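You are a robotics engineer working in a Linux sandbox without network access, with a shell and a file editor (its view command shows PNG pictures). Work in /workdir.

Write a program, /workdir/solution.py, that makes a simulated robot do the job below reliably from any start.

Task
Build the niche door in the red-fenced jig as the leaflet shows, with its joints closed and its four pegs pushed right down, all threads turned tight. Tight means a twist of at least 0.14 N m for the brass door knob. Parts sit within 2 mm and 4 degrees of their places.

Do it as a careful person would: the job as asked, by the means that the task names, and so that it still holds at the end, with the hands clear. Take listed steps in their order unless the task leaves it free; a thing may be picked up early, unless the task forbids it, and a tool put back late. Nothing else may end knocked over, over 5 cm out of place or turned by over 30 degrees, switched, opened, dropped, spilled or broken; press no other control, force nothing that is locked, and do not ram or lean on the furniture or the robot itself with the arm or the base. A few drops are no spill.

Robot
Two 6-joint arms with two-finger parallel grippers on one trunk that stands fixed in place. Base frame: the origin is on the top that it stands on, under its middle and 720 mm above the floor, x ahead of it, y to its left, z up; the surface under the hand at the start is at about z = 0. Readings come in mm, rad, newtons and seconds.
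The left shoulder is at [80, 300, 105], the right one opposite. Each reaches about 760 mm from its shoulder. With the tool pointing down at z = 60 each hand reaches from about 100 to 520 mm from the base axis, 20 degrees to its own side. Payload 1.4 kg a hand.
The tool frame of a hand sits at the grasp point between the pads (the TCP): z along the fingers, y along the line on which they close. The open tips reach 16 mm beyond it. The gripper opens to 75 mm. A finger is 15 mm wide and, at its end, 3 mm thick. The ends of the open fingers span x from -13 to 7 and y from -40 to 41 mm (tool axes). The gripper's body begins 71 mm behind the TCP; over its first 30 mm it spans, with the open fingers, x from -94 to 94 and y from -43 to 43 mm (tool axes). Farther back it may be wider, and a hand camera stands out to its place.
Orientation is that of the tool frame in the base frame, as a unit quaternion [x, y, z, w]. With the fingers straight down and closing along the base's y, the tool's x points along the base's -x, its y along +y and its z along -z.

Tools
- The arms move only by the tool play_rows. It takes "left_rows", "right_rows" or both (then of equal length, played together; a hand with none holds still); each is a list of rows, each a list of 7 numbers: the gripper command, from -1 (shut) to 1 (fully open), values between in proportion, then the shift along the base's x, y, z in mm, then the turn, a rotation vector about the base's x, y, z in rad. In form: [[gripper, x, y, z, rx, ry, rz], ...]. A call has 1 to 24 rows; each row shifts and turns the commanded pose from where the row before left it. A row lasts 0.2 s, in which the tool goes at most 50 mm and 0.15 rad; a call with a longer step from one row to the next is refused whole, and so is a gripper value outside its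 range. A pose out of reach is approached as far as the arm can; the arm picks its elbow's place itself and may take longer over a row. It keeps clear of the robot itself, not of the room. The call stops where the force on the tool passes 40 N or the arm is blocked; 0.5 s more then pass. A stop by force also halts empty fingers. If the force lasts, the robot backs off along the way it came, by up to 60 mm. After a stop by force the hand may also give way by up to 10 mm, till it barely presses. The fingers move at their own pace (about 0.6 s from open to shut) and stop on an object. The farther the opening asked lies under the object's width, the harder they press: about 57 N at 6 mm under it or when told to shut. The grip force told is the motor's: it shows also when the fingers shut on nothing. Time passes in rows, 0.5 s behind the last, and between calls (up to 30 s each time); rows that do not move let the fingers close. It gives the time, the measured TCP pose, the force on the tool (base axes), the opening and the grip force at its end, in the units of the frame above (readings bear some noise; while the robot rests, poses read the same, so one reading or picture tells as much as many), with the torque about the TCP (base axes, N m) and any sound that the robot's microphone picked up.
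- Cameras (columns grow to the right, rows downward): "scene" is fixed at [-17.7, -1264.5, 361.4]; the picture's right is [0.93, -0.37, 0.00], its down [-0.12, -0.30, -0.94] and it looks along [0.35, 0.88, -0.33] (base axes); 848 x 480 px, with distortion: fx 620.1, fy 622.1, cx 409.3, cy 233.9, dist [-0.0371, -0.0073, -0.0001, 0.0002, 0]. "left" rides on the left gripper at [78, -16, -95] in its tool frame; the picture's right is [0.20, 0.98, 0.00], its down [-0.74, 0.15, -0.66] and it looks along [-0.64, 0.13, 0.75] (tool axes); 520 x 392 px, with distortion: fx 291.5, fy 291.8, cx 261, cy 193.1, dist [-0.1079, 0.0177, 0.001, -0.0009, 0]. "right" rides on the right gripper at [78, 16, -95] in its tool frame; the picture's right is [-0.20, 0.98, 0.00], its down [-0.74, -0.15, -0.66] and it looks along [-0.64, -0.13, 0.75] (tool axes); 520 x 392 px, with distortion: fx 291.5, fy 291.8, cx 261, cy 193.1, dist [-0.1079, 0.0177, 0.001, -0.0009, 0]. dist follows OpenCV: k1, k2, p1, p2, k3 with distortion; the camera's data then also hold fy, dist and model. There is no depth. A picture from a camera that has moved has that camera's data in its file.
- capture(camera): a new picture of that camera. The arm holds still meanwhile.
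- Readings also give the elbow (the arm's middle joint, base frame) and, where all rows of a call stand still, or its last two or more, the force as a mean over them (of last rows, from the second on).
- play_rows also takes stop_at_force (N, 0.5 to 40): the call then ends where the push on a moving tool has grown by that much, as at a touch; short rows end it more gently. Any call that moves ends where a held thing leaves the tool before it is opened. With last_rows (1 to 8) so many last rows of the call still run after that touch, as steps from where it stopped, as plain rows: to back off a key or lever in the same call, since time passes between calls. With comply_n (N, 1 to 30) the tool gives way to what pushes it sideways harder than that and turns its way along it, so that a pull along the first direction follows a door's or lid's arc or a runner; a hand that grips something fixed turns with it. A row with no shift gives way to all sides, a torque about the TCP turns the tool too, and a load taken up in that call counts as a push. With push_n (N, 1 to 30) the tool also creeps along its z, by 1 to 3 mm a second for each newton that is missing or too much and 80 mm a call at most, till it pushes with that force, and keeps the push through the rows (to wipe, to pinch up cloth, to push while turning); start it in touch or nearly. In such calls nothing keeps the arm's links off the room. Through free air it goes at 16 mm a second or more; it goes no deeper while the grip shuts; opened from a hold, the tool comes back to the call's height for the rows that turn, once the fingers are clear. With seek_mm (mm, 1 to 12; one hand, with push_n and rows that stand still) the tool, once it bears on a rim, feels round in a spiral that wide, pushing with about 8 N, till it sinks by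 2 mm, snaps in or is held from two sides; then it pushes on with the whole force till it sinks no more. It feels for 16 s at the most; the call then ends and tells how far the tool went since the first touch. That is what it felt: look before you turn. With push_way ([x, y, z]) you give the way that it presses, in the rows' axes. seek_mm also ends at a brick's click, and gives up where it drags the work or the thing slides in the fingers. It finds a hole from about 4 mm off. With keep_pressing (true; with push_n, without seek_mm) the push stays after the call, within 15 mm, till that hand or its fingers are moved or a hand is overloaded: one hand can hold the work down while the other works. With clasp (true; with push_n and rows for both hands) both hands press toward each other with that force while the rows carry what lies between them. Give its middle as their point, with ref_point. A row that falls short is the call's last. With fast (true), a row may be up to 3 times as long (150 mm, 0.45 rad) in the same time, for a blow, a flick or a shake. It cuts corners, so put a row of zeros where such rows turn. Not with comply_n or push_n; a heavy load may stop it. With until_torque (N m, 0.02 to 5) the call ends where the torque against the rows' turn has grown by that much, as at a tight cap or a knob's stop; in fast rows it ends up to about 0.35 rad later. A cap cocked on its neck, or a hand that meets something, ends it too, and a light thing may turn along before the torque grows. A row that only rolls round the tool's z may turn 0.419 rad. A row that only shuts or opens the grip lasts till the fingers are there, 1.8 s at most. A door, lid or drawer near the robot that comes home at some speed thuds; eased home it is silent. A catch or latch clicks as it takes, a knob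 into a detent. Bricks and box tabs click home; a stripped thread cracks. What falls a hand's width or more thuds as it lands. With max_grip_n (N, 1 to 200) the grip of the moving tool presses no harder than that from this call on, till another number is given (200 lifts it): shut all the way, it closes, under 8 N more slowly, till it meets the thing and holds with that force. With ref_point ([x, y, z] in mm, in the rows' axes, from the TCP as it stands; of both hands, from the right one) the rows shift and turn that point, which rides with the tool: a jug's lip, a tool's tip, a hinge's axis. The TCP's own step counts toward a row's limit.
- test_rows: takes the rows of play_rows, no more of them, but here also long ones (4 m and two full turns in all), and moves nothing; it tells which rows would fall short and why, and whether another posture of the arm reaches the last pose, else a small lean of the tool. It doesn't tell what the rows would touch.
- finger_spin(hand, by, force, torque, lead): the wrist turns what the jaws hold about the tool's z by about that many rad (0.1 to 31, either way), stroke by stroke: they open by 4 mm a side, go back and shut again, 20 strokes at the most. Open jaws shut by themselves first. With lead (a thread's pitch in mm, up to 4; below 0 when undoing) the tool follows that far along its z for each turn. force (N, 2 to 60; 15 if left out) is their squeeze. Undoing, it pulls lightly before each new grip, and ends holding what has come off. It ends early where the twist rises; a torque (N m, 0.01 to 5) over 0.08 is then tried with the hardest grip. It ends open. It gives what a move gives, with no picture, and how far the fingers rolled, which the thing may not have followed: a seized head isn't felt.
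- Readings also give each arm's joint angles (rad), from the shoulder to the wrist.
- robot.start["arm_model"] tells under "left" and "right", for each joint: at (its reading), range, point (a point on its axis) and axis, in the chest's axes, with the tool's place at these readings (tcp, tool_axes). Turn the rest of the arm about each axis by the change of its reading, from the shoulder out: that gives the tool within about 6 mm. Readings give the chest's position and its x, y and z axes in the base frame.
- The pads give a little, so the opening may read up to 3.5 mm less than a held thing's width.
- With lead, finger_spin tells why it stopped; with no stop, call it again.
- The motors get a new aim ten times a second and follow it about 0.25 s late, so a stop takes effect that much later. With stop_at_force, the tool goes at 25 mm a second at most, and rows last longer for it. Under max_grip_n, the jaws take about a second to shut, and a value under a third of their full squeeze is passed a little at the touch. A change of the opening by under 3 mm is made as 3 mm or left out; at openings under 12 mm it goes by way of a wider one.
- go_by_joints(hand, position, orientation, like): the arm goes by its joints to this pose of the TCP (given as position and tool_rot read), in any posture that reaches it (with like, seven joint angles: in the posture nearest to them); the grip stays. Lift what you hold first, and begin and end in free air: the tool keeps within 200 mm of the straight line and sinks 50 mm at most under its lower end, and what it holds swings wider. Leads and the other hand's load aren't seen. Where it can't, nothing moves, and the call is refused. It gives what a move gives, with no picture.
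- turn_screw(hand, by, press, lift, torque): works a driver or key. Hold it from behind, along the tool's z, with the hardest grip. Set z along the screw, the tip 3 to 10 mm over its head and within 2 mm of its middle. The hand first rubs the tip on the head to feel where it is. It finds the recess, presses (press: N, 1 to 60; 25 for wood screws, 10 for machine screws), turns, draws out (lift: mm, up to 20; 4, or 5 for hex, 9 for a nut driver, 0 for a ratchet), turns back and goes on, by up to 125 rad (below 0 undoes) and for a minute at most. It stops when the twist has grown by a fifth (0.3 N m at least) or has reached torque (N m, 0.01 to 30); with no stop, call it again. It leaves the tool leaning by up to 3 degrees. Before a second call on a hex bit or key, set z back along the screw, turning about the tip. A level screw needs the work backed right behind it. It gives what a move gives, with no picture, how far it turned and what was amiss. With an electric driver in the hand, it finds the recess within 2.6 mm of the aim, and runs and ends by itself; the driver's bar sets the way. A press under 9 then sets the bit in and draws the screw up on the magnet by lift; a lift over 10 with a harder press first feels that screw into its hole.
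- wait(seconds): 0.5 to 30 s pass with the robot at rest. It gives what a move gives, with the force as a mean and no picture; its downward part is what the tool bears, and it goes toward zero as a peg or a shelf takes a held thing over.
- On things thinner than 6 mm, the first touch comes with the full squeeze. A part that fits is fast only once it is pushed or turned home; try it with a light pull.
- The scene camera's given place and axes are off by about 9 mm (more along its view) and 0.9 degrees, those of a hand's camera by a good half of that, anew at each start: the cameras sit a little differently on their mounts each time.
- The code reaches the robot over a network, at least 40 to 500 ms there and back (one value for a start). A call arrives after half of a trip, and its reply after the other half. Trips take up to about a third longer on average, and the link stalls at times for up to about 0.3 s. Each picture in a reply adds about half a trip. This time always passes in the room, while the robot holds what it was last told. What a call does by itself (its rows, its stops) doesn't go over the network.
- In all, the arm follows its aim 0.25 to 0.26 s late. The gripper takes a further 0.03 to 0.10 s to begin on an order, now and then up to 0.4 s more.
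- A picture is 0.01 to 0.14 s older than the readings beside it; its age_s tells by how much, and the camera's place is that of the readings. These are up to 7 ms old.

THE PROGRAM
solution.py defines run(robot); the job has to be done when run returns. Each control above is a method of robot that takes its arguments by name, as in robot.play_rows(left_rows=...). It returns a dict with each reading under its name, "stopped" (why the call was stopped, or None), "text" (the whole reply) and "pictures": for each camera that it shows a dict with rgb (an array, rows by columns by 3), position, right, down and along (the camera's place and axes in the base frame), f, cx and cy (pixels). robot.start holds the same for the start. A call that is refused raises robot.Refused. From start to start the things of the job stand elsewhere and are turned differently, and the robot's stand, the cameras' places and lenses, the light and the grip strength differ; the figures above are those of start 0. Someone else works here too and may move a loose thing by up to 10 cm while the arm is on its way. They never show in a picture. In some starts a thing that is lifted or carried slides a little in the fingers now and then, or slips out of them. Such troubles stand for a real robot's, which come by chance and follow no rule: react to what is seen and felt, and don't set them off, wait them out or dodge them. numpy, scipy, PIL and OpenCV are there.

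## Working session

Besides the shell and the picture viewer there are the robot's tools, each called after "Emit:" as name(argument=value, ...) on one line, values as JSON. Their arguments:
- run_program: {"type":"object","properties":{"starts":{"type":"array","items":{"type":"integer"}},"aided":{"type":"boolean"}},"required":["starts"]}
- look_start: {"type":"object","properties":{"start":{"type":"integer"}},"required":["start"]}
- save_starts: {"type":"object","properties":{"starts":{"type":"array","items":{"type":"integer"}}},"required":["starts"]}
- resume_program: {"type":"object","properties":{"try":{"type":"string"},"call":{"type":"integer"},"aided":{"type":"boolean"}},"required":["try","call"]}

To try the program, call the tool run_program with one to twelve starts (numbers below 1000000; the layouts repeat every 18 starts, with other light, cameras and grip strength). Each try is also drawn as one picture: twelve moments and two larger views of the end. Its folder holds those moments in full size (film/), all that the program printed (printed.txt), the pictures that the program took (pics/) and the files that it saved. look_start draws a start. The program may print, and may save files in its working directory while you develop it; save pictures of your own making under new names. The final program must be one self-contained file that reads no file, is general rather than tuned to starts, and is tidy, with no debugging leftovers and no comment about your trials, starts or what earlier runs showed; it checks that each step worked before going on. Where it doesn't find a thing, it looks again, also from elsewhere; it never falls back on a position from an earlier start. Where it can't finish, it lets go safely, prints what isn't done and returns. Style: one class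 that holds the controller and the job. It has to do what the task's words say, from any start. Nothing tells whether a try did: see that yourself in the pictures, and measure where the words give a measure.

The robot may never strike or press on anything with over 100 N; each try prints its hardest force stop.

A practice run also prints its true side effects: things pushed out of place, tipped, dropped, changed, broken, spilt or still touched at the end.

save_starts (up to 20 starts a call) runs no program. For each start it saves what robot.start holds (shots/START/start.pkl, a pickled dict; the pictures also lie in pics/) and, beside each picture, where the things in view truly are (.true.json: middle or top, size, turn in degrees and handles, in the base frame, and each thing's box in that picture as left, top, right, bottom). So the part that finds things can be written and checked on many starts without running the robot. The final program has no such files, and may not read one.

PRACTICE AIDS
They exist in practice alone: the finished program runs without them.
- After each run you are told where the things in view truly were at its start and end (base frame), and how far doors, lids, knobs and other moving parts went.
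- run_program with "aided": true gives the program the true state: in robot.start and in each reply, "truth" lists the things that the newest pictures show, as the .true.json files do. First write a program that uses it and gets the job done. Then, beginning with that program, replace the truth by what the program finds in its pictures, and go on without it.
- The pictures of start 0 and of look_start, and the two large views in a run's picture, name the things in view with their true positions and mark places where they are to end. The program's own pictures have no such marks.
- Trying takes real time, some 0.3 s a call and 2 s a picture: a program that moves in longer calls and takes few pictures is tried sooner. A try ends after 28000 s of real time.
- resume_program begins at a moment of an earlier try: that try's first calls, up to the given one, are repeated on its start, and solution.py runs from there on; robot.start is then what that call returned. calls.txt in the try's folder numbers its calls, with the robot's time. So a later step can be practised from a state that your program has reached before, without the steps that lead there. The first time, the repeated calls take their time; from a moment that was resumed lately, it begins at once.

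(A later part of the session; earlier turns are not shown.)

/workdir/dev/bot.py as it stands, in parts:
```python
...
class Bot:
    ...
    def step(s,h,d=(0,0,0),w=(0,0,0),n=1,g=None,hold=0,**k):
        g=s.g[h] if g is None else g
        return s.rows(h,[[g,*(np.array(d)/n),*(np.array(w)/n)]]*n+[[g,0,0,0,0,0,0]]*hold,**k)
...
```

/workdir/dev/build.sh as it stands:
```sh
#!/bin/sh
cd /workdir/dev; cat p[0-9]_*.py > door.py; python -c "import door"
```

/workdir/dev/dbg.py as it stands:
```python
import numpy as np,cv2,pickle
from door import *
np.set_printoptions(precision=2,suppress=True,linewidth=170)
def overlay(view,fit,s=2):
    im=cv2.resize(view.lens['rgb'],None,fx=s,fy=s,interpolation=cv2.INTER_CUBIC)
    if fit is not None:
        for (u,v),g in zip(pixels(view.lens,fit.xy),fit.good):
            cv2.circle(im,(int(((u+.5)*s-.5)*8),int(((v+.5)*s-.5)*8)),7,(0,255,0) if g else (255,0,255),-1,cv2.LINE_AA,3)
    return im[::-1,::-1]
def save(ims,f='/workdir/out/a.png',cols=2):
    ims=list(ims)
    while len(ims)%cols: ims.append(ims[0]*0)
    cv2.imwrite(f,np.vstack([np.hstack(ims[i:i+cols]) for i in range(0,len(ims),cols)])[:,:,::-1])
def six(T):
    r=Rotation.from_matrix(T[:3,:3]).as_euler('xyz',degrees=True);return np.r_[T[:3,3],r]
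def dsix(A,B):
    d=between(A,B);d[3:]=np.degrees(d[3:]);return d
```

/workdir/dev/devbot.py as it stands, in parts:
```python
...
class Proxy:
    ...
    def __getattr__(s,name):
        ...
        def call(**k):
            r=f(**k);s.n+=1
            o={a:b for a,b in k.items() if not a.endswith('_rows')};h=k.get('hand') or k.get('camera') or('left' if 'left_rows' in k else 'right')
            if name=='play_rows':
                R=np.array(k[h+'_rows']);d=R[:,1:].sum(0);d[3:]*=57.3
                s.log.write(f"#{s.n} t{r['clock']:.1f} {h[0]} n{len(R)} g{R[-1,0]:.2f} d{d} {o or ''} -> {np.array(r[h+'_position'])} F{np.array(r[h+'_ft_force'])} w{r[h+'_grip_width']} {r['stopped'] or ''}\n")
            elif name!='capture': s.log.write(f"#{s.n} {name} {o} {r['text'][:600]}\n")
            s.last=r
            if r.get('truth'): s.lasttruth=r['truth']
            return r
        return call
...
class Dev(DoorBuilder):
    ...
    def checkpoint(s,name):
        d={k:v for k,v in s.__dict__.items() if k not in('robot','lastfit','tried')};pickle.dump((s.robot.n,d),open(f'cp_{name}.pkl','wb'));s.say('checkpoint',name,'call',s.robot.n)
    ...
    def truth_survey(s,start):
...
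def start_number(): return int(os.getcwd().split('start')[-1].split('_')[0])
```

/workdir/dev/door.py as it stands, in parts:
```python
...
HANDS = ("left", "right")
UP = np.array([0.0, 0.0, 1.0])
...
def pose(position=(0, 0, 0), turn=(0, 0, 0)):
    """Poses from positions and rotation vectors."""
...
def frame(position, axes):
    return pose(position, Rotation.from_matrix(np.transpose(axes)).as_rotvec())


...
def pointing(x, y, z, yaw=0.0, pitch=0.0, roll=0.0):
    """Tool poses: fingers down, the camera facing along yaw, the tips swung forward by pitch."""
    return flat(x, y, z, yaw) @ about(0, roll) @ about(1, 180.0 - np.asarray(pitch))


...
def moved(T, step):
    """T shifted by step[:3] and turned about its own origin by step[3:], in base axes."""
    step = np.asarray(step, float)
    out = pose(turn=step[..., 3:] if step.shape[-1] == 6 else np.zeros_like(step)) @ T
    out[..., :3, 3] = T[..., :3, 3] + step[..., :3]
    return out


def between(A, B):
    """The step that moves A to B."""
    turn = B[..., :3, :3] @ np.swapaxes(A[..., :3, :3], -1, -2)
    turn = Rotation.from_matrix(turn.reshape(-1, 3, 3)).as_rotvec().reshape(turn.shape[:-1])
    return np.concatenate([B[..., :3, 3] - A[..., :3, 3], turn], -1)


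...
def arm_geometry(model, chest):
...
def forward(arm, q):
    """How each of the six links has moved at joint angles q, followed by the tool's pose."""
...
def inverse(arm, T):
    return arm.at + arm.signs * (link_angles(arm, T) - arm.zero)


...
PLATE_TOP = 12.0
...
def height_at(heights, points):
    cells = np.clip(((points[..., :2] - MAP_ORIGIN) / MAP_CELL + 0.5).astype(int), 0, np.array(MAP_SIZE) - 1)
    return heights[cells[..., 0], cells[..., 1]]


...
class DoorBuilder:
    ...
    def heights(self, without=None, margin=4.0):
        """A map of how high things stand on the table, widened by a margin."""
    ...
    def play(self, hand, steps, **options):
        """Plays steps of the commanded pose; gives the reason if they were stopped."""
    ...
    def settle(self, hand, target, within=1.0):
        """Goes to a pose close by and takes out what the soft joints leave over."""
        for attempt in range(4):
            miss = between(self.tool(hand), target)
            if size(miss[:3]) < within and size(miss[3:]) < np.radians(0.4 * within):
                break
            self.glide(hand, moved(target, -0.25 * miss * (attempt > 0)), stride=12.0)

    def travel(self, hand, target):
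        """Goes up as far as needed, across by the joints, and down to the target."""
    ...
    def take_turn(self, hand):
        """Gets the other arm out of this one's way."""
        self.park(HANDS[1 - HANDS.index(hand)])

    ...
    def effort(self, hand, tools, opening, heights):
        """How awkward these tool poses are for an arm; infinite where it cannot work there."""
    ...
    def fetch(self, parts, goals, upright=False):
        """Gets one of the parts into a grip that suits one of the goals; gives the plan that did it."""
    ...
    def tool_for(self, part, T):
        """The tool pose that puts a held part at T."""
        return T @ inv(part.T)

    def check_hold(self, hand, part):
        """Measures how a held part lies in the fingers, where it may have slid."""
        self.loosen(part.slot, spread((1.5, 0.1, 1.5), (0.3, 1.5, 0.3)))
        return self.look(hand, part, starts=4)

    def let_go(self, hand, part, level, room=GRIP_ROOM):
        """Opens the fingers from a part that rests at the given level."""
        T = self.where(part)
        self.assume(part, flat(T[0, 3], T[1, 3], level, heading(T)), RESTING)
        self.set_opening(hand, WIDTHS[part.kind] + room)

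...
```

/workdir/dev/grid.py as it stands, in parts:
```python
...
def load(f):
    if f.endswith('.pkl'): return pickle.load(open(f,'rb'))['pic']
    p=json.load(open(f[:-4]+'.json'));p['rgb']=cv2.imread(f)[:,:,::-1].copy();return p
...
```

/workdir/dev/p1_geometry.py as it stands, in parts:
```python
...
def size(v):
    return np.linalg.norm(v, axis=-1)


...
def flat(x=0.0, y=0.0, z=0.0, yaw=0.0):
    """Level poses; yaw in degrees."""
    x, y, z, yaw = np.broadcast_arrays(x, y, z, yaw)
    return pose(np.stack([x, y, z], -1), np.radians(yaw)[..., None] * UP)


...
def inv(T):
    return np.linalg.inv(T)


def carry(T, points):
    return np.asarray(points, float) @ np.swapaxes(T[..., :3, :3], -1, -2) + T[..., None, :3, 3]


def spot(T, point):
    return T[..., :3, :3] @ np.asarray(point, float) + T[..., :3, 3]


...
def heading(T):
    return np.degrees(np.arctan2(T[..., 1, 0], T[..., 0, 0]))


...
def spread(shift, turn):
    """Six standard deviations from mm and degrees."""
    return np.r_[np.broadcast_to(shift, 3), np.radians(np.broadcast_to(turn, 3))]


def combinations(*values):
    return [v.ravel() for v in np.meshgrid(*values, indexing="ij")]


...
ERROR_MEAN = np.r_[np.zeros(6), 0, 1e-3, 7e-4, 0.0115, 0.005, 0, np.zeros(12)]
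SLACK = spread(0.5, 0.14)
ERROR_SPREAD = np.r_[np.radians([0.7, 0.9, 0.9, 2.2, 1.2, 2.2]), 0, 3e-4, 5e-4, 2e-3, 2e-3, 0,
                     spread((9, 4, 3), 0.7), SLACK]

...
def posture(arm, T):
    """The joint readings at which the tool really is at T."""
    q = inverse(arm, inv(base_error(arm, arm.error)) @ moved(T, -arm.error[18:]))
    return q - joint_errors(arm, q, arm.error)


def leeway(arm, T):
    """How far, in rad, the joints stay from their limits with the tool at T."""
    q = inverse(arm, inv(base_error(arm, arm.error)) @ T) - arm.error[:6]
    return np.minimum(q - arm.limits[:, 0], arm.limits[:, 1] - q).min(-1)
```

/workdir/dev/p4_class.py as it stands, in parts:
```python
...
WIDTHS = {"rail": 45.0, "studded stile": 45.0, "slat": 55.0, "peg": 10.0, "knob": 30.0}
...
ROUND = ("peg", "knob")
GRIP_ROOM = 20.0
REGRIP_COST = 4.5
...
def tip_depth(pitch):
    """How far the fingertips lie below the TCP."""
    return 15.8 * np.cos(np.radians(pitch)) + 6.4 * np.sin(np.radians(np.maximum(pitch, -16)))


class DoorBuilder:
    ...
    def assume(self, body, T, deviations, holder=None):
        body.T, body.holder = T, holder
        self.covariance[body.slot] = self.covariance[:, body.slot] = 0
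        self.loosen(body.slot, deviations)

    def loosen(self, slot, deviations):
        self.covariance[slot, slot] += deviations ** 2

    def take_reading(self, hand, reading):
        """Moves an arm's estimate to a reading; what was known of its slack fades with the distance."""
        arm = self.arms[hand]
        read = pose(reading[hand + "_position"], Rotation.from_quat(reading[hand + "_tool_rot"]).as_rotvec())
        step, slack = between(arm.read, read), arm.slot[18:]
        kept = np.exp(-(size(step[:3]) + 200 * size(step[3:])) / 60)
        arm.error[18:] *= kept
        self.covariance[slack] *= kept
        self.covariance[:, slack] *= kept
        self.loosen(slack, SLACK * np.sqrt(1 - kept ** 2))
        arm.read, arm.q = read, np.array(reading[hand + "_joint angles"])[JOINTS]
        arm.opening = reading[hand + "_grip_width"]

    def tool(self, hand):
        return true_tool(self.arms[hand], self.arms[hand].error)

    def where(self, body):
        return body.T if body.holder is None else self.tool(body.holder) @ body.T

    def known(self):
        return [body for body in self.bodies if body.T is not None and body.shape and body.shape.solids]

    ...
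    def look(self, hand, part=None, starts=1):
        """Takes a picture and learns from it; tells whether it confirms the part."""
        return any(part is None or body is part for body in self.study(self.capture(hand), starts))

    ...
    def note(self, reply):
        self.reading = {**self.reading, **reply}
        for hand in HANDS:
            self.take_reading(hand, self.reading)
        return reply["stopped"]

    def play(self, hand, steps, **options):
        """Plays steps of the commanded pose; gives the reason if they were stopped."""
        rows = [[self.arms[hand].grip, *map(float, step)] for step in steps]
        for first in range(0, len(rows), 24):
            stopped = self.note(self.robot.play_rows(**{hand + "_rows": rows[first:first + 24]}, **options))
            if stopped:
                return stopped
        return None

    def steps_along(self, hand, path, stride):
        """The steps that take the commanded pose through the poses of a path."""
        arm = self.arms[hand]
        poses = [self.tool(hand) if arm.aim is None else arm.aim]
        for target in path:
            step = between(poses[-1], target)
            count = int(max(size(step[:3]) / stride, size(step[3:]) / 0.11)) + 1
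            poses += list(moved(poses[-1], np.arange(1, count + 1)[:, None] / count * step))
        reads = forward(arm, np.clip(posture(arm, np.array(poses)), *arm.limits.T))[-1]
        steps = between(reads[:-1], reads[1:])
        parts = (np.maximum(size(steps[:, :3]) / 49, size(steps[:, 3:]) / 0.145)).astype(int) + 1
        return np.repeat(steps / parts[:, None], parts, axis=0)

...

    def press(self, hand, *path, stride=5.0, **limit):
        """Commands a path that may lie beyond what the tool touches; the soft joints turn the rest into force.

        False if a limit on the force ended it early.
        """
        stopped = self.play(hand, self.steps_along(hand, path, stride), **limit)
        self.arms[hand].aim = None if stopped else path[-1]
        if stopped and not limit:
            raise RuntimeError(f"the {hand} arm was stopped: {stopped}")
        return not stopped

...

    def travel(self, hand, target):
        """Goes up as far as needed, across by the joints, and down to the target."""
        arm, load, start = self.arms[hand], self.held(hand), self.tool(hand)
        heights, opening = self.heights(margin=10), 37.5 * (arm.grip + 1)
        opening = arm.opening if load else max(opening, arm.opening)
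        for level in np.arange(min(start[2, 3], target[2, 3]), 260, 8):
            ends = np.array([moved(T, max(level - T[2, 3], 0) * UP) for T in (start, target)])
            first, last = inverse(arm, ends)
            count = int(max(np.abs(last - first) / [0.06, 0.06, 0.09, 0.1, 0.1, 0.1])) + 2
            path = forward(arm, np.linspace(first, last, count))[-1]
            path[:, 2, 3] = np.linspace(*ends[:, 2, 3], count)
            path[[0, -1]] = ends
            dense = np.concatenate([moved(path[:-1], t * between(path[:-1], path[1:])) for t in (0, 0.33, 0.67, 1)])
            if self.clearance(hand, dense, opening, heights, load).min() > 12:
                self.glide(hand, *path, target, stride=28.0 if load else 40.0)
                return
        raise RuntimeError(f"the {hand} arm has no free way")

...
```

```bash
cd /workdir; python - <<'E'
import re
p='dev/devbot.py';s=open(p).read()
s=s.replace("            s.last=r\n","            s.last=r\n            if name!='capture': pickle.dump((s.n,name,k,{a:b for a,b in r.items() if a not in('pictures','truth')}),open('calls.pkl','ab'))\n")
open(p,'w').write(s)
E
cat > solution.py <<'E'
import sys
sys.path.insert(0,'/workdir/dev')
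from devbot import *
def run(robot):
    b=Dev(robot);b.truth_survey(start_number())
    for h,pts in(('right',[(260,-330,0,0),(420,-300,60,10)]),('left',[(300,400,0,0),(330,520,-70,0)])):
        b.take_turn(h)
        for x,y,yaw,p in pts:
            b.arms[h].grip=-1
            z=height_at(b.heights(),np.array([x,y]))+16
            T=pointing(x,y,z,yaw,p);b.travel(h,moved(T,10*UP));b.settle(h,moved(T,3*UP));b.checkpoint('x')
            for d in[(0,0,-10),(0,0,-10),(0,0,-10),(0,0,-10),(10,0,0),(10,0,0),(-20,0,0),(-20,0,0),(20,0,0),(0,12,0),(0,12,0),(0,-24,0),(0,-24,0),(0,24,0),(0,0,20),(0,0,20),(0,0,30)]:
                b.play(h,np.tile(np.r_[d,0,0,0]/4,(4,1)))
E
head -5 runs/013_start0/calls.txt
```

```text
1 5.5 s play_rows
2 6.7 s play_rows
3 11.4 s play_rows
4 11.7 s capture
5 17.4 s play_rows
```

Emit:
run_program(starts=[0], aided=true)

```text
start 0: the program ran to its end; ended at 184 s after 98 calls; force stops 0; side effects: none; picture: runs/014_start0/film.png
truly, at the start (base frame, mm): studded door stile middle [337.0, -512.0, 15.0], turned -79.0 degrees; door rail middle [310.0, -600.0, 10.0], turned -2.0 degrees; door rail middle [280.0, -754.0, 10.0], turned -103.0 degrees; beadboard slat middle [243.0, -61.0, 8.0], turned -82.0 degrees; beadboard slat middle [284.0, 61.0, 8.0], turned -94.0 degrees; beadboard slat middle [192.0, 174.0, 8.0], turned 88.0 degrees; walnut peg middle [522.0, 174.0, 18.0], turned -54.0 degrees; walnut peg middle [383.0, -108.0, 18.0], turned -110.0 degrees; walnut peg middle [508.0, 61.0, 18.0], turned -119.0 degrees; walnut peg middle [516.0, -39.0, 18.0], turned 147.0 degrees; brass door knob middle [555.0, -568.0, 14.0], turned -93.0 degrees; grooved door stile middle [340.0, -167.0, 22.0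], turned -90.0 degrees; leaflet middle [630.0, -311.0, 133.0], turned -94.0 degrees
truly, at the end (base frame, mm): studded door stile middle [337.0, -512.0, 15.0], turned -79.0 degrees; door rail middle [310.0, -600.0, 10.0], turned -2.0 degrees; door rail middle [280.0, -754.0, 10.0], turned -103.0 degrees; beadboard slat middle [243.0, -61.0, 8.0], turned -82.0 degrees; beadboard slat middle [284.0, 61.0, 8.0], turned -94.0 degrees; walnut peg middle [522.0, 174.0, 18.0], turned -54.0 degrees; walnut peg middle [383.0, -108.0, 18.0], turned -110.0 degrees; walnut peg middle [508.0, 61.0, 18.0], turned -119.0 degrees; walnut peg middle [516.0, -39.0, 18.0], turned 147.0 degrees; brass door knob middle [555.0, -568.0, 14.0], turned -93.0 degrees; grooved door stile middle [340.0, -167.0, 22.0], turned -90.0 degrees
```

```bash
cd /workdir; cat > dev/stiff.py <<'E'
import sys,pickle
from dbg import *
def calls(run):
    f=open(run+'/calls.pkl','rb');out=[]
    while 1:
        try: out.append(pickle.load(f))
        except EOFError: return out
def jac(arm,q,point=(0,0,0)):
    T=forward(arm,q)[-1]@pose(point);return between(T,forward(arm,q+1e-6*np.eye(6))[-1]@pose(point)).T/1e-6
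if __name__=='__main__':
  st=pickle.load(open('/workdir/shots/0/start.pkl','rb'));chest=frame(st['chest position'],st['chest axes'])
  C=calls(sys.argv[1])
  for h in HANDS:
    arm=arm_geometry(st['arm_model'][h],chest);cmd=pose(st[h+'_position'],Rotation.from_quat(st[h+'_tool_rot']).as_rotvec());D=[]
    for n,name,k,r in C:
        if h+'_rows' not in k: continue
        for row in k[h+'_rows']: cmd=moved(cmd,row[1:])
        M=pose(r[h+'_position'],Rotation.from_quat(r[h+'_tool_rot']).as_rotvec())
        q=inverse(arm,M);dq=inverse(arm,cmd)-q
        w=np.r_[np.array(r[h+'_ft_force'])/1000,r[h+'_torque']];tau=-jac(arm,q).T@w
        D.append((dq,tau))
        if h=='right': print(n,np.round(dsix(M,cmd),1),np.array(r[h+'_ft_force']),'dq',np.degrees(dq).round(1),'tau',tau.round(1))
    D=np.array(D)
    for j in range(6):
        A=np.c_[D[:,0,j],np.ones(len(D))];c=np.linalg.lstsq(A,D[:,1,j],rcond=None)[0];print(h,j,c,'res',np.std(A@c-D[:,1,j]).round(3),'range',np.ptp(D[:,1,j]).round(2))
E
cd dev; python stiff.py ../runs/014_start0
```

```text
left 0 [-4.24 -0.  ] res 0.163 range 0.71
left 1 [5.56 0.04] res 0.186 range 0.9
left 2 [2.56 0.05] res 0.35 range 1.42
left 3 [20.42 -0.01] res 0.232 range 1.07
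left 4 [ 8.8 -0. ] res 0.09 range 0.47
left 5 [0.21 0.01] res 0.043 range 0.19
1 [-1.7  0.5  0.6 -0.  -0.2 -0.1] [ 0.4 -0.2  0.4] dq [-0.5 -0.2  0.1  0.1 -0.2 -0.3] tau [-0.1  0.1  0.2  0.1  0.1 -0. ]
2 [-1.7  0.3  1.2  0.1 -0.2 -0. ] [ 0.1 -0.6 -0.1] dq [-0.6 -0.1 -0.2  0.3 -0.3 -0.5] tau [ 0.  -0.   0.1  0.2 -0.  -0. ]
9 [ 0.2  2.   0.9 -0.1 -0.2  0. ] [-0.9 -0.3 -1. ] dq [ 0.5 -0.2 -0.   0.   0.2  0.5] tau [ 0.1 -0.2 -0.5 -0.2 -0.  -0. ]
10 [ 1.5  0.6 -0.2 -0.  -0.1  0.3] [ 0.2 -1.2 -1.9] dq [ 0.   0.2 -0.2 -0.2 -0.  -0.3] tau [ 0.3 -0.5 -0.6 -0.1 -0.1  0.1]
12 [-1.4 -0.8 -0.1  0.2  0.  -0.1] [0.4 0.4 0.6] dq [-0.3 -0.3  0.3  0.  -0.3 -0.1] tau [-0.1  0.1  0.2  0.1  0.1 -0. ]
14 [-1.1 -0.1 -0.5  0.   0.3 -0. ] [ 0.5 -0.3 -0.9] dq [-0.   0.1  0.1  0.1  0.  -0. ] tau [ 0.  -0.1  0.1  0.2 -0.   0. ]
15 [-0.4  0.3 -0.  -0.   0.3  0.2] [-1.5  0.8  0.5] dq [ 0.1  0.1 -0.1  0.2  0.1 -0.1] tau [-0.1 -0.  -0.4 -0.4  0.1 -0. ]
16 [-1.2  0.  -7.7 -0.   0.3  0.2] [-0.4 -0.2  8.5] dq [ 0.   0.8  1.2 -1.7  0.1 -0.1] tau [ 0.1  1.5  1.3 -0.6 -0.1  0. ]
17 [ -1.2   0.3 -17.5  -0.    0.4   0.2] [ 0.4  0.7 16.7] dq [ 0.1  1.9  2.5 -4.1  0.1 -0.1] tau [-0.2  3.   3.  -0.9  0.  -0. ]
18 [ -1.2   0.5 -27.2  -0.    0.4   0.2] [ 1.1  0.6 26. ] dq [ 0.2  3.1  3.8 -6.5  0.1 -0. ] tau [-0.2  4.7  4.9 -1.2  0.  -0. ]
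19 [  1.3  -0.2 -34.3  -0.   -0.5   0.1] [ 0.1 -0.9 33.6] dq [-0.   3.8  4.7 -9.1 -0.  -0.1] tau [ 0.2  5.9  5.7 -2.  -0.3  0. ]
20 [  9.5  -0.2 -35.4   0.1  -1.6   0.1] [-1.4 -0.4 31.9] dq [ 0.1  4.5  3.8 -9.8 -0.2 -0. ] tau [ 0.1  5.9  5.1 -2.  -0.3  0. ]
21 [ 17.7  -0.3 -36.3   0.2  -3.6  -0. ] [-1.7 -0.3 31. ] dq [  0.    4.2   3.5 -11.3  -0.6   0. ] tau [ 0.2  5.8  4.6 -2.3 -0.3 -0. ]
22 [  1.4   0.5 -34.1   0.4  -0.3   0.2] [ 0.6  1.7 31.5] dq [-0.1  4.   4.5 -8.8 -0.5 -0.3] tau [-0.3  5.5  5.4 -1.8  0.  -0.1]
23 [-16.9   0.3 -33.6   0.2   3.8   0.3] [ 1.7  1.6 35.6] dq [-0.2  4.3  5.4 -5.9  0.4 -0.4] tau [-0.4  6.3  7.2 -1.2  0.1 -0. ]
24 [  1.3  -0.1 -34.3  -0.2   0.    0.2] [ 0.4  0.5 32.1] dq [ 0.2  4.3  4.3 -8.6  0.2  0. ] tau [-0.1  5.6  5.5 -1.9 -0.1 -0.1]
25 [  1.2  10.2 -34.3   2.9  -0.1  -0.2] [ 1.6 -1.3 32.2] dq [ 0.4  4.2  4.4 -8.5 -3.   0.5] tau [ 0.2  5.7  6.  -1.6 -0.6  0.1]
26 [  0.8  21.4 -34.3   6.   -0.2  -0.9] [ 0.  -4.7 31.5] dq [ 0.8  4.   4.4 -8.3 -6.1  1.3] tau [ 1.   5.5  5.4 -1.8 -1.5  0.3]
27 [  1.6   0.1 -34.3   0.8  -0.1  -0.3] [ 0.4  0.8 33.8] dq [-0.5  4.4  4.2 -8.6 -0.8 -0.2] tau [-0.2  6.   5.8 -1.9 -0.1  0. ]
28 [  1.8 -21.4 -34.2  -4.9  -0.2   1.6] [ 1.9  4.7 30.7] dq [-1.2  4.1  4.2 -9.5  4.9 -2.5] tau [-1.   5.4  5.4 -1.7  1.  -0.3]
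29 [  1.4  -0.1 -34.3  -0.2  -0.2   1. ] [ 1.6  0.4 32. ] dq [ 0.4  4.1  4.5 -8.8  0.2 -0.6] tau [-0.1  5.7  5.9 -1.6 -0.  -0.1]
30 [ -1.3   0.3 -17.4   0.1   0.7   0.9] [ 0.8  0.3 15.3] dq [ 0.2  2.2  2.3 -3.8 -0.  -0.7] tau [-0.   2.8  2.9 -0.7 -0.  -0. ]
31 [-1.   0.3 -1.2 -0.   0.4  0.4] [-0.6  0.2  0. ] dq [ 0.2  0.2  0.2 -0.   0.1 -0.2] tau [ 0.  -0.1 -0.2 -0.2  0.  -0. ]
32 [-0.2  0.7  1.7 -0.1 -0.2  0.2] [-0.1 -0.5 -0.6] dq [ 0.3 -0.4 -0.1  0.2  0.1  0.1] tau [ 0.1 -0.1 -0.1  0.  -0.1  0. ]
33 [-1.9  0.8 -1.2  0.3  0.3  0.3] [ 0.9 -0.2 -0.4] dq [ 0.  -0.1  0.4  0.  -0.3 -0.3] tau [ 0.1 -0.1  0.2  0.2 -0.   0. ]
34 [-2.9  1.5 -1.4  0.4  0.6  0.3] [-0.4  0.3  0.2] dq [ 0.1  0.   0.3  0.3 -0.4 -0.2] tau [-0.1  0.  -0.1 -0.1  0.  -0. ]
35 [-2.1  1.5 -0.9  0.2  0.4 -0.2] [-2.4  0.   0.2] dq [ 0.1 -0.   0.3  0.1 -0.2  0.3] tau [-0.  -0.1 -0.7 -0.6  0.  -0.1]
36 [-1.8  1.2 -0.8  0.1  0.4 -0.1] [ 1.1 -0.6  1.3] dq [ 0.1  0.   0.2  0.1 -0.1  0.2] tau [ 0.2  0.5  0.6  0.2 -0.1  0.1]
37 [ -1.7   2.2 -10.3   0.1   0.5   0.1] [-1.5 -0.1  5.6] dq [ 0.3  0.8  1.3 -1.6 -0.1  0.2] tau [ 0.   1.8  0.8 -0.4 -0.1 -0.1]
38 [ -1.7   1.3 -20.1   0.1   0.6   0.1] [-1.3 -1.  11.8] dq [ 0.2  1.6  2.4 -3.5 -0.1  0. ] tau [ 0.4  3.9  2.3 -0.5 -0.3 -0. ]
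39 [ -1.6   1.3 -29.7   0.3   1.4   0.5] [-1.8  0.4 17.3] dq [ 0.1  3.1  2.6 -4.3 -0.3 -0.4] tau [-0.2  5.6  3.4 -0.6 -0.2 -0.1]
40 [ -1.6   1.5 -39.4   0.4   1.6   0.6] [-3.4  0.4 21.4] dq [ 0.   4.2  3.5 -6.  -0.5 -0.6] tau [-0.2  6.8  3.8 -1.1 -0.3 -0.1]
41 [  7.9   2.1 -39.7   0.5   0.    0.7] [-5.9 -0.1 20.7] dq [ 0.1  4.7  2.5 -7.1 -0.5 -0.6] tau [ 0.   6.4  2.7 -1.8 -0.3 -0.2]
42 [ 17.    2.1 -40.    0.6  -1.9   0.8] [-6.4 -0.6 20.4] dq [ 0.   4.8  2.1 -8.7 -0.6 -0.8] tau [ 0.2  6.4  2.4 -2.1 -0.4 -0.2]
43 [ -1.5   1.3 -39.4   0.5   1.9   0.8] [-2.4  0.4 21.4] dq [-0.   4.5  3.1 -5.6 -0.6 -0.8] tau [-0.1  6.9  4.1 -0.8 -0.3 -0.1]
44 [-19.6   1.5 -38.8   0.4   5.6   0.8] [-2.5  1.  20.2] dq [ 0.1  4.2  3.6 -2.2 -0.6 -0.7] tau [-0.3  6.5  4.1 -0.5 -0.1 -0.1]
45 [ -1.5   2.4 -39.3   0.7   1.8   0.8] [-4.2  1.2 20.5] dq [ 0.1  4.4  3.1 -5.6 -0.8 -0.7] tau [-0.4  6.5  3.4 -1.2 -0.1 -0.2]
46 [ -1.4  11.4 -39.3   2.6   2.    0.7] [-3.6 -0.5 20.5] dq [ 0.6  4.5  2.8 -5.5 -2.7  0.1] tau [ 0.2  6.5  3.5 -1.1 -0.5 -0.1]
47 [ -1.5  22.4 -39.3   5.2   2.1   0.9] [-3.9 -3.  18.5] dq [ 1.   4.5  2.6 -5.4 -5.4  0.5] tau [ 1.   5.8  2.9 -1.2 -1.  -0. ]
48 [ -1.3   2.2 -39.3   1.4   1.9   1. ] [-3.8  1.6 21.3] dq [-0.3  4.4  3.  -5.5 -1.6 -1.2] tau [-0.5  6.8  3.7 -1.1 -0.2 -0.2]
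49 [ -1.  -18.6 -39.5  -3.7   1.9   0.6] [-3.3  4.4 21.3] dq [-1.1  4.8  2.8 -5.4  3.7 -2. ] tau [-1.5  6.9  3.9 -1.   0.7 -0.3]
50 [ -1.3   1.  -39.5   0.1   1.9   0.7] [-4.1  0.5 19.6] dq [ 0.1  4.6  3.  -5.5 -0.2 -0.5] tau [-0.1  6.2  3.2 -1.2 -0.2 -0.2]
51 [ -1.5   0.7 -20.4   0.3   1.3   0.6] [-3.2  0.1  7.9] dq [-0.   2.3  1.6 -2.6 -0.4 -0.6] tau [-0.   2.4  0.8 -0.9 -0.1 -0.2]
52 [-1.5  1.8 -5.3  0.3  0.9  0.2] [-0.5  0.7 -0.4] dq [ 0.1  0.8  0.1 -0.  -0.3 -0.1] tau [-0.2 -0.2 -0.2 -0.1  0.1 -0. ]
53 [ 0.3  0.9  2.6  0.4 -0.2  0. ] [-0.2 -0.4 -0.4] dq [-0.1 -0.3 -0.3  0.3 -0.4 -0.1] tau [ 0.1 -0.1 -0.1 -0.  -0.   0. ]
54 [-1.9  1.1  0.2  0.4  0.  -0.4] [ 0.  -1.1 -0.2] dq [-0.4 -0.  -0.   0.4 -0.1 -0.1] tau [ 0.1 -0.   0.3  0.3 -0.   0. ]
55 [-1.8 -0.5 -1.4  0.3  0.1 -0.3] [ 0.7 -0.3  0.2] dq [-0.5  0.3  0.1 -0.1  0.  -0.2] tau [-0.1  0.   0.1  0.1  0.1 -0. ]
right 0 [42.07 -0.05] res 0.247 range 2.55
right 1 [80.86  0.05] res 0.518 range 7.38
right 2 [75.25 -0.26] res 0.386 range 7.91
right 3 [11.43 -0.04] res 0.194 range 2.65
right 4 [11.63 -0.04] res 0.121 range 2.44
right 5 [ 8.77 -0.01] res 0.06 range 0.6
```

```bash
cd /workdir/dev; python - <<'E'
p='p1_geometry.py';s=open(p).read()
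s=s.replace('''SLACK = spread(0.5, 0.14)
''','''SLACK = spread(0.5, 0.14)
STIFFNESS = np.array([80e3, 80e3, 80e3, 11e3, 11e3, 10e3])
''')
s=s.replace('''def leeway(arm, T):''','''def strain(arm, q, force):
    """How far the soft joints must be commanded beyond q for the fingertips to press with a force."""
    tips = spot(forward(arm, q + 1e-5 * np.eye(7, 6))[-1], (0, 0, 9))
    return (tips[:6] - tips[6]) / 1e-5 @ force / STIFFNESS


def leeway(arm, T):''')
open(p,'w').write(s)
p='p4_class.py';s=open(p).read()
a=s.index('    def steps_along');b=s.index('    def travel')
s=s[:a]+'''    def press(self, hand, *path, force=np.zeros(3), stride=6.0):
        """Follows a path in touch with things, pressing with a force where they hold the tool to the path."""
        arm = self.arms[hand]
        aims = posture(arm, np.array([self.tool(hand), *path]))
        aims[1:] += strain(arm, aims[-1], force)
        aims[0] = aims[0] if arm.aim is None else arm.aim
        aims = np.clip(aims, *arm.limits.T)
        reads = forward(arm, aims)[-1]
        steps = between(reads[:-1], reads[1:])
        parts = np.maximum(size(steps[:, :3]) / stride, size(steps[:, 3:]) / 0.12).astype(int) + 1
        arm.aim = aims[-1]
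        self.play(hand, np.repeat(steps / parts[:, None], parts, axis=0))

    def glide(self, hand, *path, stride=20.0):
        """Moves through free air."""
        self.press(hand, *path, stride=stride)
        self.arms[hand].aim = None

    def settle(self, hand, target, within=1.0):
        """Goes to a pose close by and takes out what the soft joints leave over; False if something is in the way."""
        free = self.arms[hand].force
        for attempt in range(4):
            miss = between(self.tool(hand), target)
            if size(miss[:3]) < within and size(miss[3:]) < np.radians(0.4 * within):
                break
            self.glide(hand, moved(target, -0.25 * miss * (attempt > 0)), stride=8.0)
            if self.arms[hand].force[2] - free[2] > 4.5 and self.tool(hand)[2, 3] > target[2, 3] + 2:
                return False
        return True

'''+s[b:]
a=s.index('    def play');b=s.index('    def press')
s=s[:a]+'''    def play(self, hand, steps, **options):
        """Plays steps of the commanded pose."""
        rows = [[self.arms[hand].grip, *map(float, step)] for step in steps]
        for first in range(0, len(rows), 24):
            stopped = self.note(self.robot.play_rows(**{hand + "_rows": rows[first:first + 24]}, **options))
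            if stopped:
                self.arms[hand].aim = None
                raise RuntimeError(f"the {hand} arm was stopped: {stopped}")

'''+s[b:]
s=s.replace('''        arm.opening = reading[hand + "_grip_width"]
''','''        arm.opening, arm.force = reading[hand + "_grip_width"], np.array(reading[hand + "_ft_force"])
''')
open(p,'w').write(s)
E
cat > p6_job.py <<'E'

    # ---- sliding the boards together

    def door(self):
        """The door's frame: on the plate under the grooved stile's middle, with the jig's axes."""
        return self.grooved.T @ flat(yaw=180)

    def offset(self, part, place):
        """How far a part is from its place in the door: shift in the door's axes, then turn."""
        return between(place, inv(self.door()) @ self.where(part))

    def review(self, hand, part):
        """Looks at the door after it was touched, which may have shifted its parts and bent the arm."""
        for body in self.known():
            if (body.fitted or body is part) and not body.holder:
                self.loosen(body.slot, spread((0.7, 1.5, 0), (0, 0, 0.4)))
        return self.look(hand, part, starts=4)

    def lay_down(self, parts, place, run, short, aside=0.0):
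        """Lays one of the parts on the plate, run mm before its place, in a grip that reaches to short mm before it.

        Gives the slide that starts there. The grip is left light, so that the part lies flat.
        """
        plan = self.fetch(parts, np.array([[self.door() @ pose((0, -gap, 0)) @ place for gap in (run, short)]]))
        hand, part = plan.hand, plan.part
        self.travel(hand, self.tool_for(part, self.door() @ pose((aside, -run, 14)) @ place))
        self.check_hold(hand, part)
        self.settle(hand, self.tool_for(part, self.door() @ pose((aside, -run, 10)) @ place), within=1.2)
        self.look(hand)
        slide = Record(hand=hand, part=part, door=self.door(), home=place @ inv(part.T), place=place)
        self.settle(hand, slide.door @ pose((aside, -run, 3)) @ slide.home)
        self.lean(slide, (aside, -run, 0), (0, 0, -2))
        self.play(hand, np.zeros((1, 6)), max_grip_n=LIGHT_GRIP)
        return slide

    def progress(self, slide):
        """Where the tool is, in the door's axes, from where it would be with the part at its place."""
        return between(slide.home, inv(slide.door) @ self.tool(slide.hand))[:3]

    def lean(self, slide, offset, force, yaw=0.0):
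        """Sends the tool to an offset from the slide's end, pressing with a force; both are in the door's axes."""
        self.press(slide.hand, moved(slide.door @ pose(offset) @ slide.home, np.r_[0, 0, 0, np.radians(yaw) * UP]),
                   force=slide.door[:3, :3] @ force)
        self.debug(f"  lean {np.round(offset, 1)} {force} {yaw}", between(slide.home, inv(slide.door) @ self.tool(slide.hand)), True)

    def advance(self, slide, goal, sideways=0.0, aside=0.0):
        """Slides on in short pushes; tells whether the part got to the goal."""
        push = 1.5
        while push < 6:
            before = self.progress(slide)[1]
            self.lean(slide, (aside, min(before + 16, goal), 0), (sideways, push, -2))
            if self.progress(slide)[1] > goal - 2:
                return True
            push += 2 * (self.progress(slide)[1] < before + 3)
        return False

    def feel_in(self, slide, goal):
        """Slides on, swaying from side to side wherever the part catches; tells whether it got to the goal."""
        for sway in (2, -2, 3, -3, 4, -4, 5, -5):
            if self.advance(slide, goal):
                return True
            caught = self.progress(slide)[1]
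            self.lean(slide, (0, caught, 0), (0, 1, -2))
            self.lean(slide, (sway / 2, caught, 0), (sway, 2, -2))
        return False

    def leave(self, slide, room):
        """Lets go of the part where it is and lifts the hand."""
        here = self.progress(slide) * [1, 1, 0]
        self.lean(slide, here, (0, 0, 0))
        self.let_go(slide.hand, slide.part, PLATE_TOP, room)

    def slide_rail(self, rails, place):
        """Leads the tenon into the stile's groove, along it to the mortise, and home."""
        out = np.sign(place[0, 3])
        slide = self.lay_down(rails, place, 42, 0, -3.5 * out)
        self.advance(slide, -27, aside=-2.5 * out)
        for sideways in (3, 4.5, 6):
            here = self.progress(slide)[1]
            self.lean(slide, (0, here, 0), (sideways * out, 0, -2), yaw=-sideways * out / 1.5)
            self.lean(slide, (0, here + 4, 0), (sideways * out / 2, 3, -2), yaw=-sideways * out / 3)
            if self.advance(slide, 0, sideways=out):
                self.lean(slide, (0, 0, 0), (2 * out, 6, -2))
                break
        self.leave(slide, 12)
        here = self.progress(slide)[1]
        self.lean(slide, (7 * out, here, 1), (2 * out, 0, 0))
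        self.lean(slide, (out, here, 1), (0, 0, 0))
        self.glide(slide.hand, slide.door @ pose((out, here, 45)) @ slide.home, stride=10.0)
        self.review(slide.hand, slide.part)
        self.debug("left at", self.offset(slide.part, place))
        return slide.part

    def slide_board(self, boards, place, run, short):
        """Slides a slat or the studded stile in, as far as the leading finger has room."""
        slide = self.lay_down(boards, place, run, short)
        self.feel_in(slide, -short)
        self.leave(slide, 7)
        self.glide(slide.hand, slide.door @ pose(self.progress(slide) * [1, 1, 0] + 35 * UP) @ slide.home, stride=10.0)
        self.review(slide.hand, slide.part)
        self.debug("left at", self.offset(slide.part, place))
        return slide.part

    def stance(self, points, yaws, heights):
        """The hand and the tool's axes that bring the shut fingertips most easily to all of these points."""
        yaw, pitch = combinations(yaws, [0, 10, 20, 28])
        axes = pointing(0, 0, 0, yaw, pitch) @ pose((0, 0, -9))
        axes[:, 2, 3] = tip_depth(pitch)
        tools = pose(points)[:, None] @ axes
        costs = np.array([self.effort(hand, tools, 0, heights).max(0) + pitch / 15 for hand in HANDS])
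        if not np.isfinite(costs.min()):
            raise RuntimeError("a place on the door cannot be reached")
        hand, choice = np.unravel_index(costs.argmin(), costs.shape)
        return HANDS[hand], axes[choice]

    def push_home(self, part, place, back, push=10.0):
        """Pushes a part toward the grooved stile with the shut fingertips, which stand back mm behind its middle."""
        door, gap = self.door(), self.offset(part, place)[1]
        tip = place[:3, 3] + [0, -back, 3]
        hand, axes = self.stance(carry(door, [tip + [0, gap - 8, 0], tip - [0, 4, 0]]),
                                 heading(door) + np.array([0, 180]), self.heights(part))
        slide = Record(hand=hand, part=part, door=door, home=inv(door) @ pose(spot(door, tip)) @ axes)
        self.take_turn(hand)
        self.arms[hand].grip = -0.97
        self.travel(hand, door @ pose((0, gap - 9, 18)) @ slide.home)
        self.look(hand)
        self.settle(hand, door @ pose((0, gap - 9, 0)) @ slide.home, within=1.5)
        for force in (1.5, 4, push):
            while True:
                before = self.progress(slide)[1]
                self.lean(slide, (0, min(before + 16, 0), 0), (0, force, 0))
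                if not before + 3 < self.progress(slide)[1] < -3:
                    break
        reached = min(self.progress(slide)[1], 0)
        self.lean(slide, (0, reached - 6, 0), (0, 0, 0))
        self.glide(hand, door @ pose((0, reached - 8, 50)) @ slide.home)
        self.assume(part, door @ pose((0, reached, 0)) @ place, spread((1, 3, 0.1), (0.05, 0.05, 1)))
        self.review(hand, part)
        self.debug("pushed to", self.offset(part, place))

    def debug(self, what, step, quiet=False):
        (self.say if quiet else self.tell)(what, np.r_[step[:3], np.degrees(step[3:])].round(1))
E
sed -i 's/^GRIP_ROOM = 20.0/GRIP_ROOM = 20.0\nLIGHT_GRIP = 8.0/' p4_class.py; ./build.sh
cat > ../solution.py <<'E'
import sys
sys.path.insert(0,'/workdir/dev')
from devbot import *
def run(robot):
    b=Dev(robot);b.truth_survey(start_number());b.grooved.fitted=True
    loose=lambda L:[p for p in L if not p.fitted]
    for s in(1,-1):
        place=flat(s*102.5,-97.7,0,90*s);p=b.slide_rail(loose(b.rails),place);p.fitted=True
        if b.offset(p,place)[1]<-2: return
    b.checkpoint('rails')
    for k,place in enumerate([flat(0,-44.3-49.3*k) for k in range(3)]+[flat(0,-195.4)]):
        p=b.slide_board(loose(b.slats),place,place[1,3]+172.9+27.5+10,20) if k<3 else b.slide_board([b.studded],place,42,15)
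        if b.offset(p,place)[1]<-26: return
        b.push_home(p,place,WIDTHS[p.kind]/2+3.5);p.fitted=True;b.checkpoint(f'board{k}')
    print(b.robot.n)
E
```

```text
(no output)
```

Emit:
run_program(starts=[0], aided=true)

```text
start 0: the program ran to its end; ended at 396 s after 254 calls; force stops 0; side effects: none; picture: runs/015_start0/film.png
truly, at the start (base frame, mm): studded door stile middle [337.0, -512.0, 15.0], turned -79.0 degrees; door rail middle [310.0, -600.0, 10.0], turned -2.0 degrees; door rail middle [280.0, -754.0, 10.0], turned -103.0 degrees; beadboard slat middle [243.0, -61.0, 8.0], turned -82.0 degrees; beadboard slat middle [284.0, 61.0, 8.0], turned -94.0 degrees; beadboard slat middle [192.0, 174.0, 8.0], turned 88.0 degrees; walnut peg middle [522.0, 174.0, 18.0], turned -54.0 degrees; walnut peg middle [383.0, -108.0, 18.0], turned -110.0 degrees; walnut peg middle [508.0, 61.0, 18.0], turned -119.0 degrees; walnut peg middle [516.0, -39.0, 18.0], turned 147.0 degrees; brass door knob middle [555.0, -568.0, 14.0], turned -93.0 degrees; grooved door stile middle [340.0, -167.0, 22.0], turned -90.0 degrees; leaflet middle [630.0, -311.0, 133.0], turned -94.0 degrees
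truly, at the end (base frame, mm): studded door stile middle [340.0, -362.0, 27.0], turned -90.0 degrees; door rail middle [442.0, -264.0, 22.0], turned 90.0 degrees; door rail middle [237.0, -264.0, 22.0], turned -90.0 degrees; beadboard slat middle [339.0, -212.0, 20.0], turned -90.0 degrees; beadboard slat middle [339.0, -262.0, 20.0], turned -90.0 degrees; beadboard slat middle [339.0, -311.0, 20.0], turned -90.0 degrees; walnut peg middle [522.0, 174.0, 18.0], turned -54.0 degrees; walnut peg middle [383.0, -108.0, 18.0], turned -110.0 degrees; walnut peg middle [516.0, -39.0, 18.0], turned 147.0 degrees; brass door knob middle [555.0, -568.0, 14.0], turned -93.0 degrees; grooved door stile middle [339.0, -167.0, 22.0], turned -90.0 degrees; leaflet middle [630.0, -311.0, 133.0], turned -94.0 degrees
left at [ 0.2  0.5 -0.  -0.   0.   0.1]
left at [-2.1 -0.7 -0.   0.   0.   0. ]
left at [  1.  -17.9  -0.1   0.    0.    0.1]
pushed to [ 0.6 -0.8 -0.1 -0.   0.  -0.1]
left at [  1.2 -21.2  -0.1  -0.    0.   -0.7]
pushed to [ 0.  -1.7 -0.  -0.  -0.   0. ]
left at [  0.6 -16.9  -0.1  -0.    0.   -0.2]
pushed to [-0.9 -2.2 -0.  -0.  -0.  -0.3]
left at [ -1.1 -13.9   0.   -0.    0.   -0.1]
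pushed to [-1.3  0.1  0.   0.   0.  -0.3]
254
```

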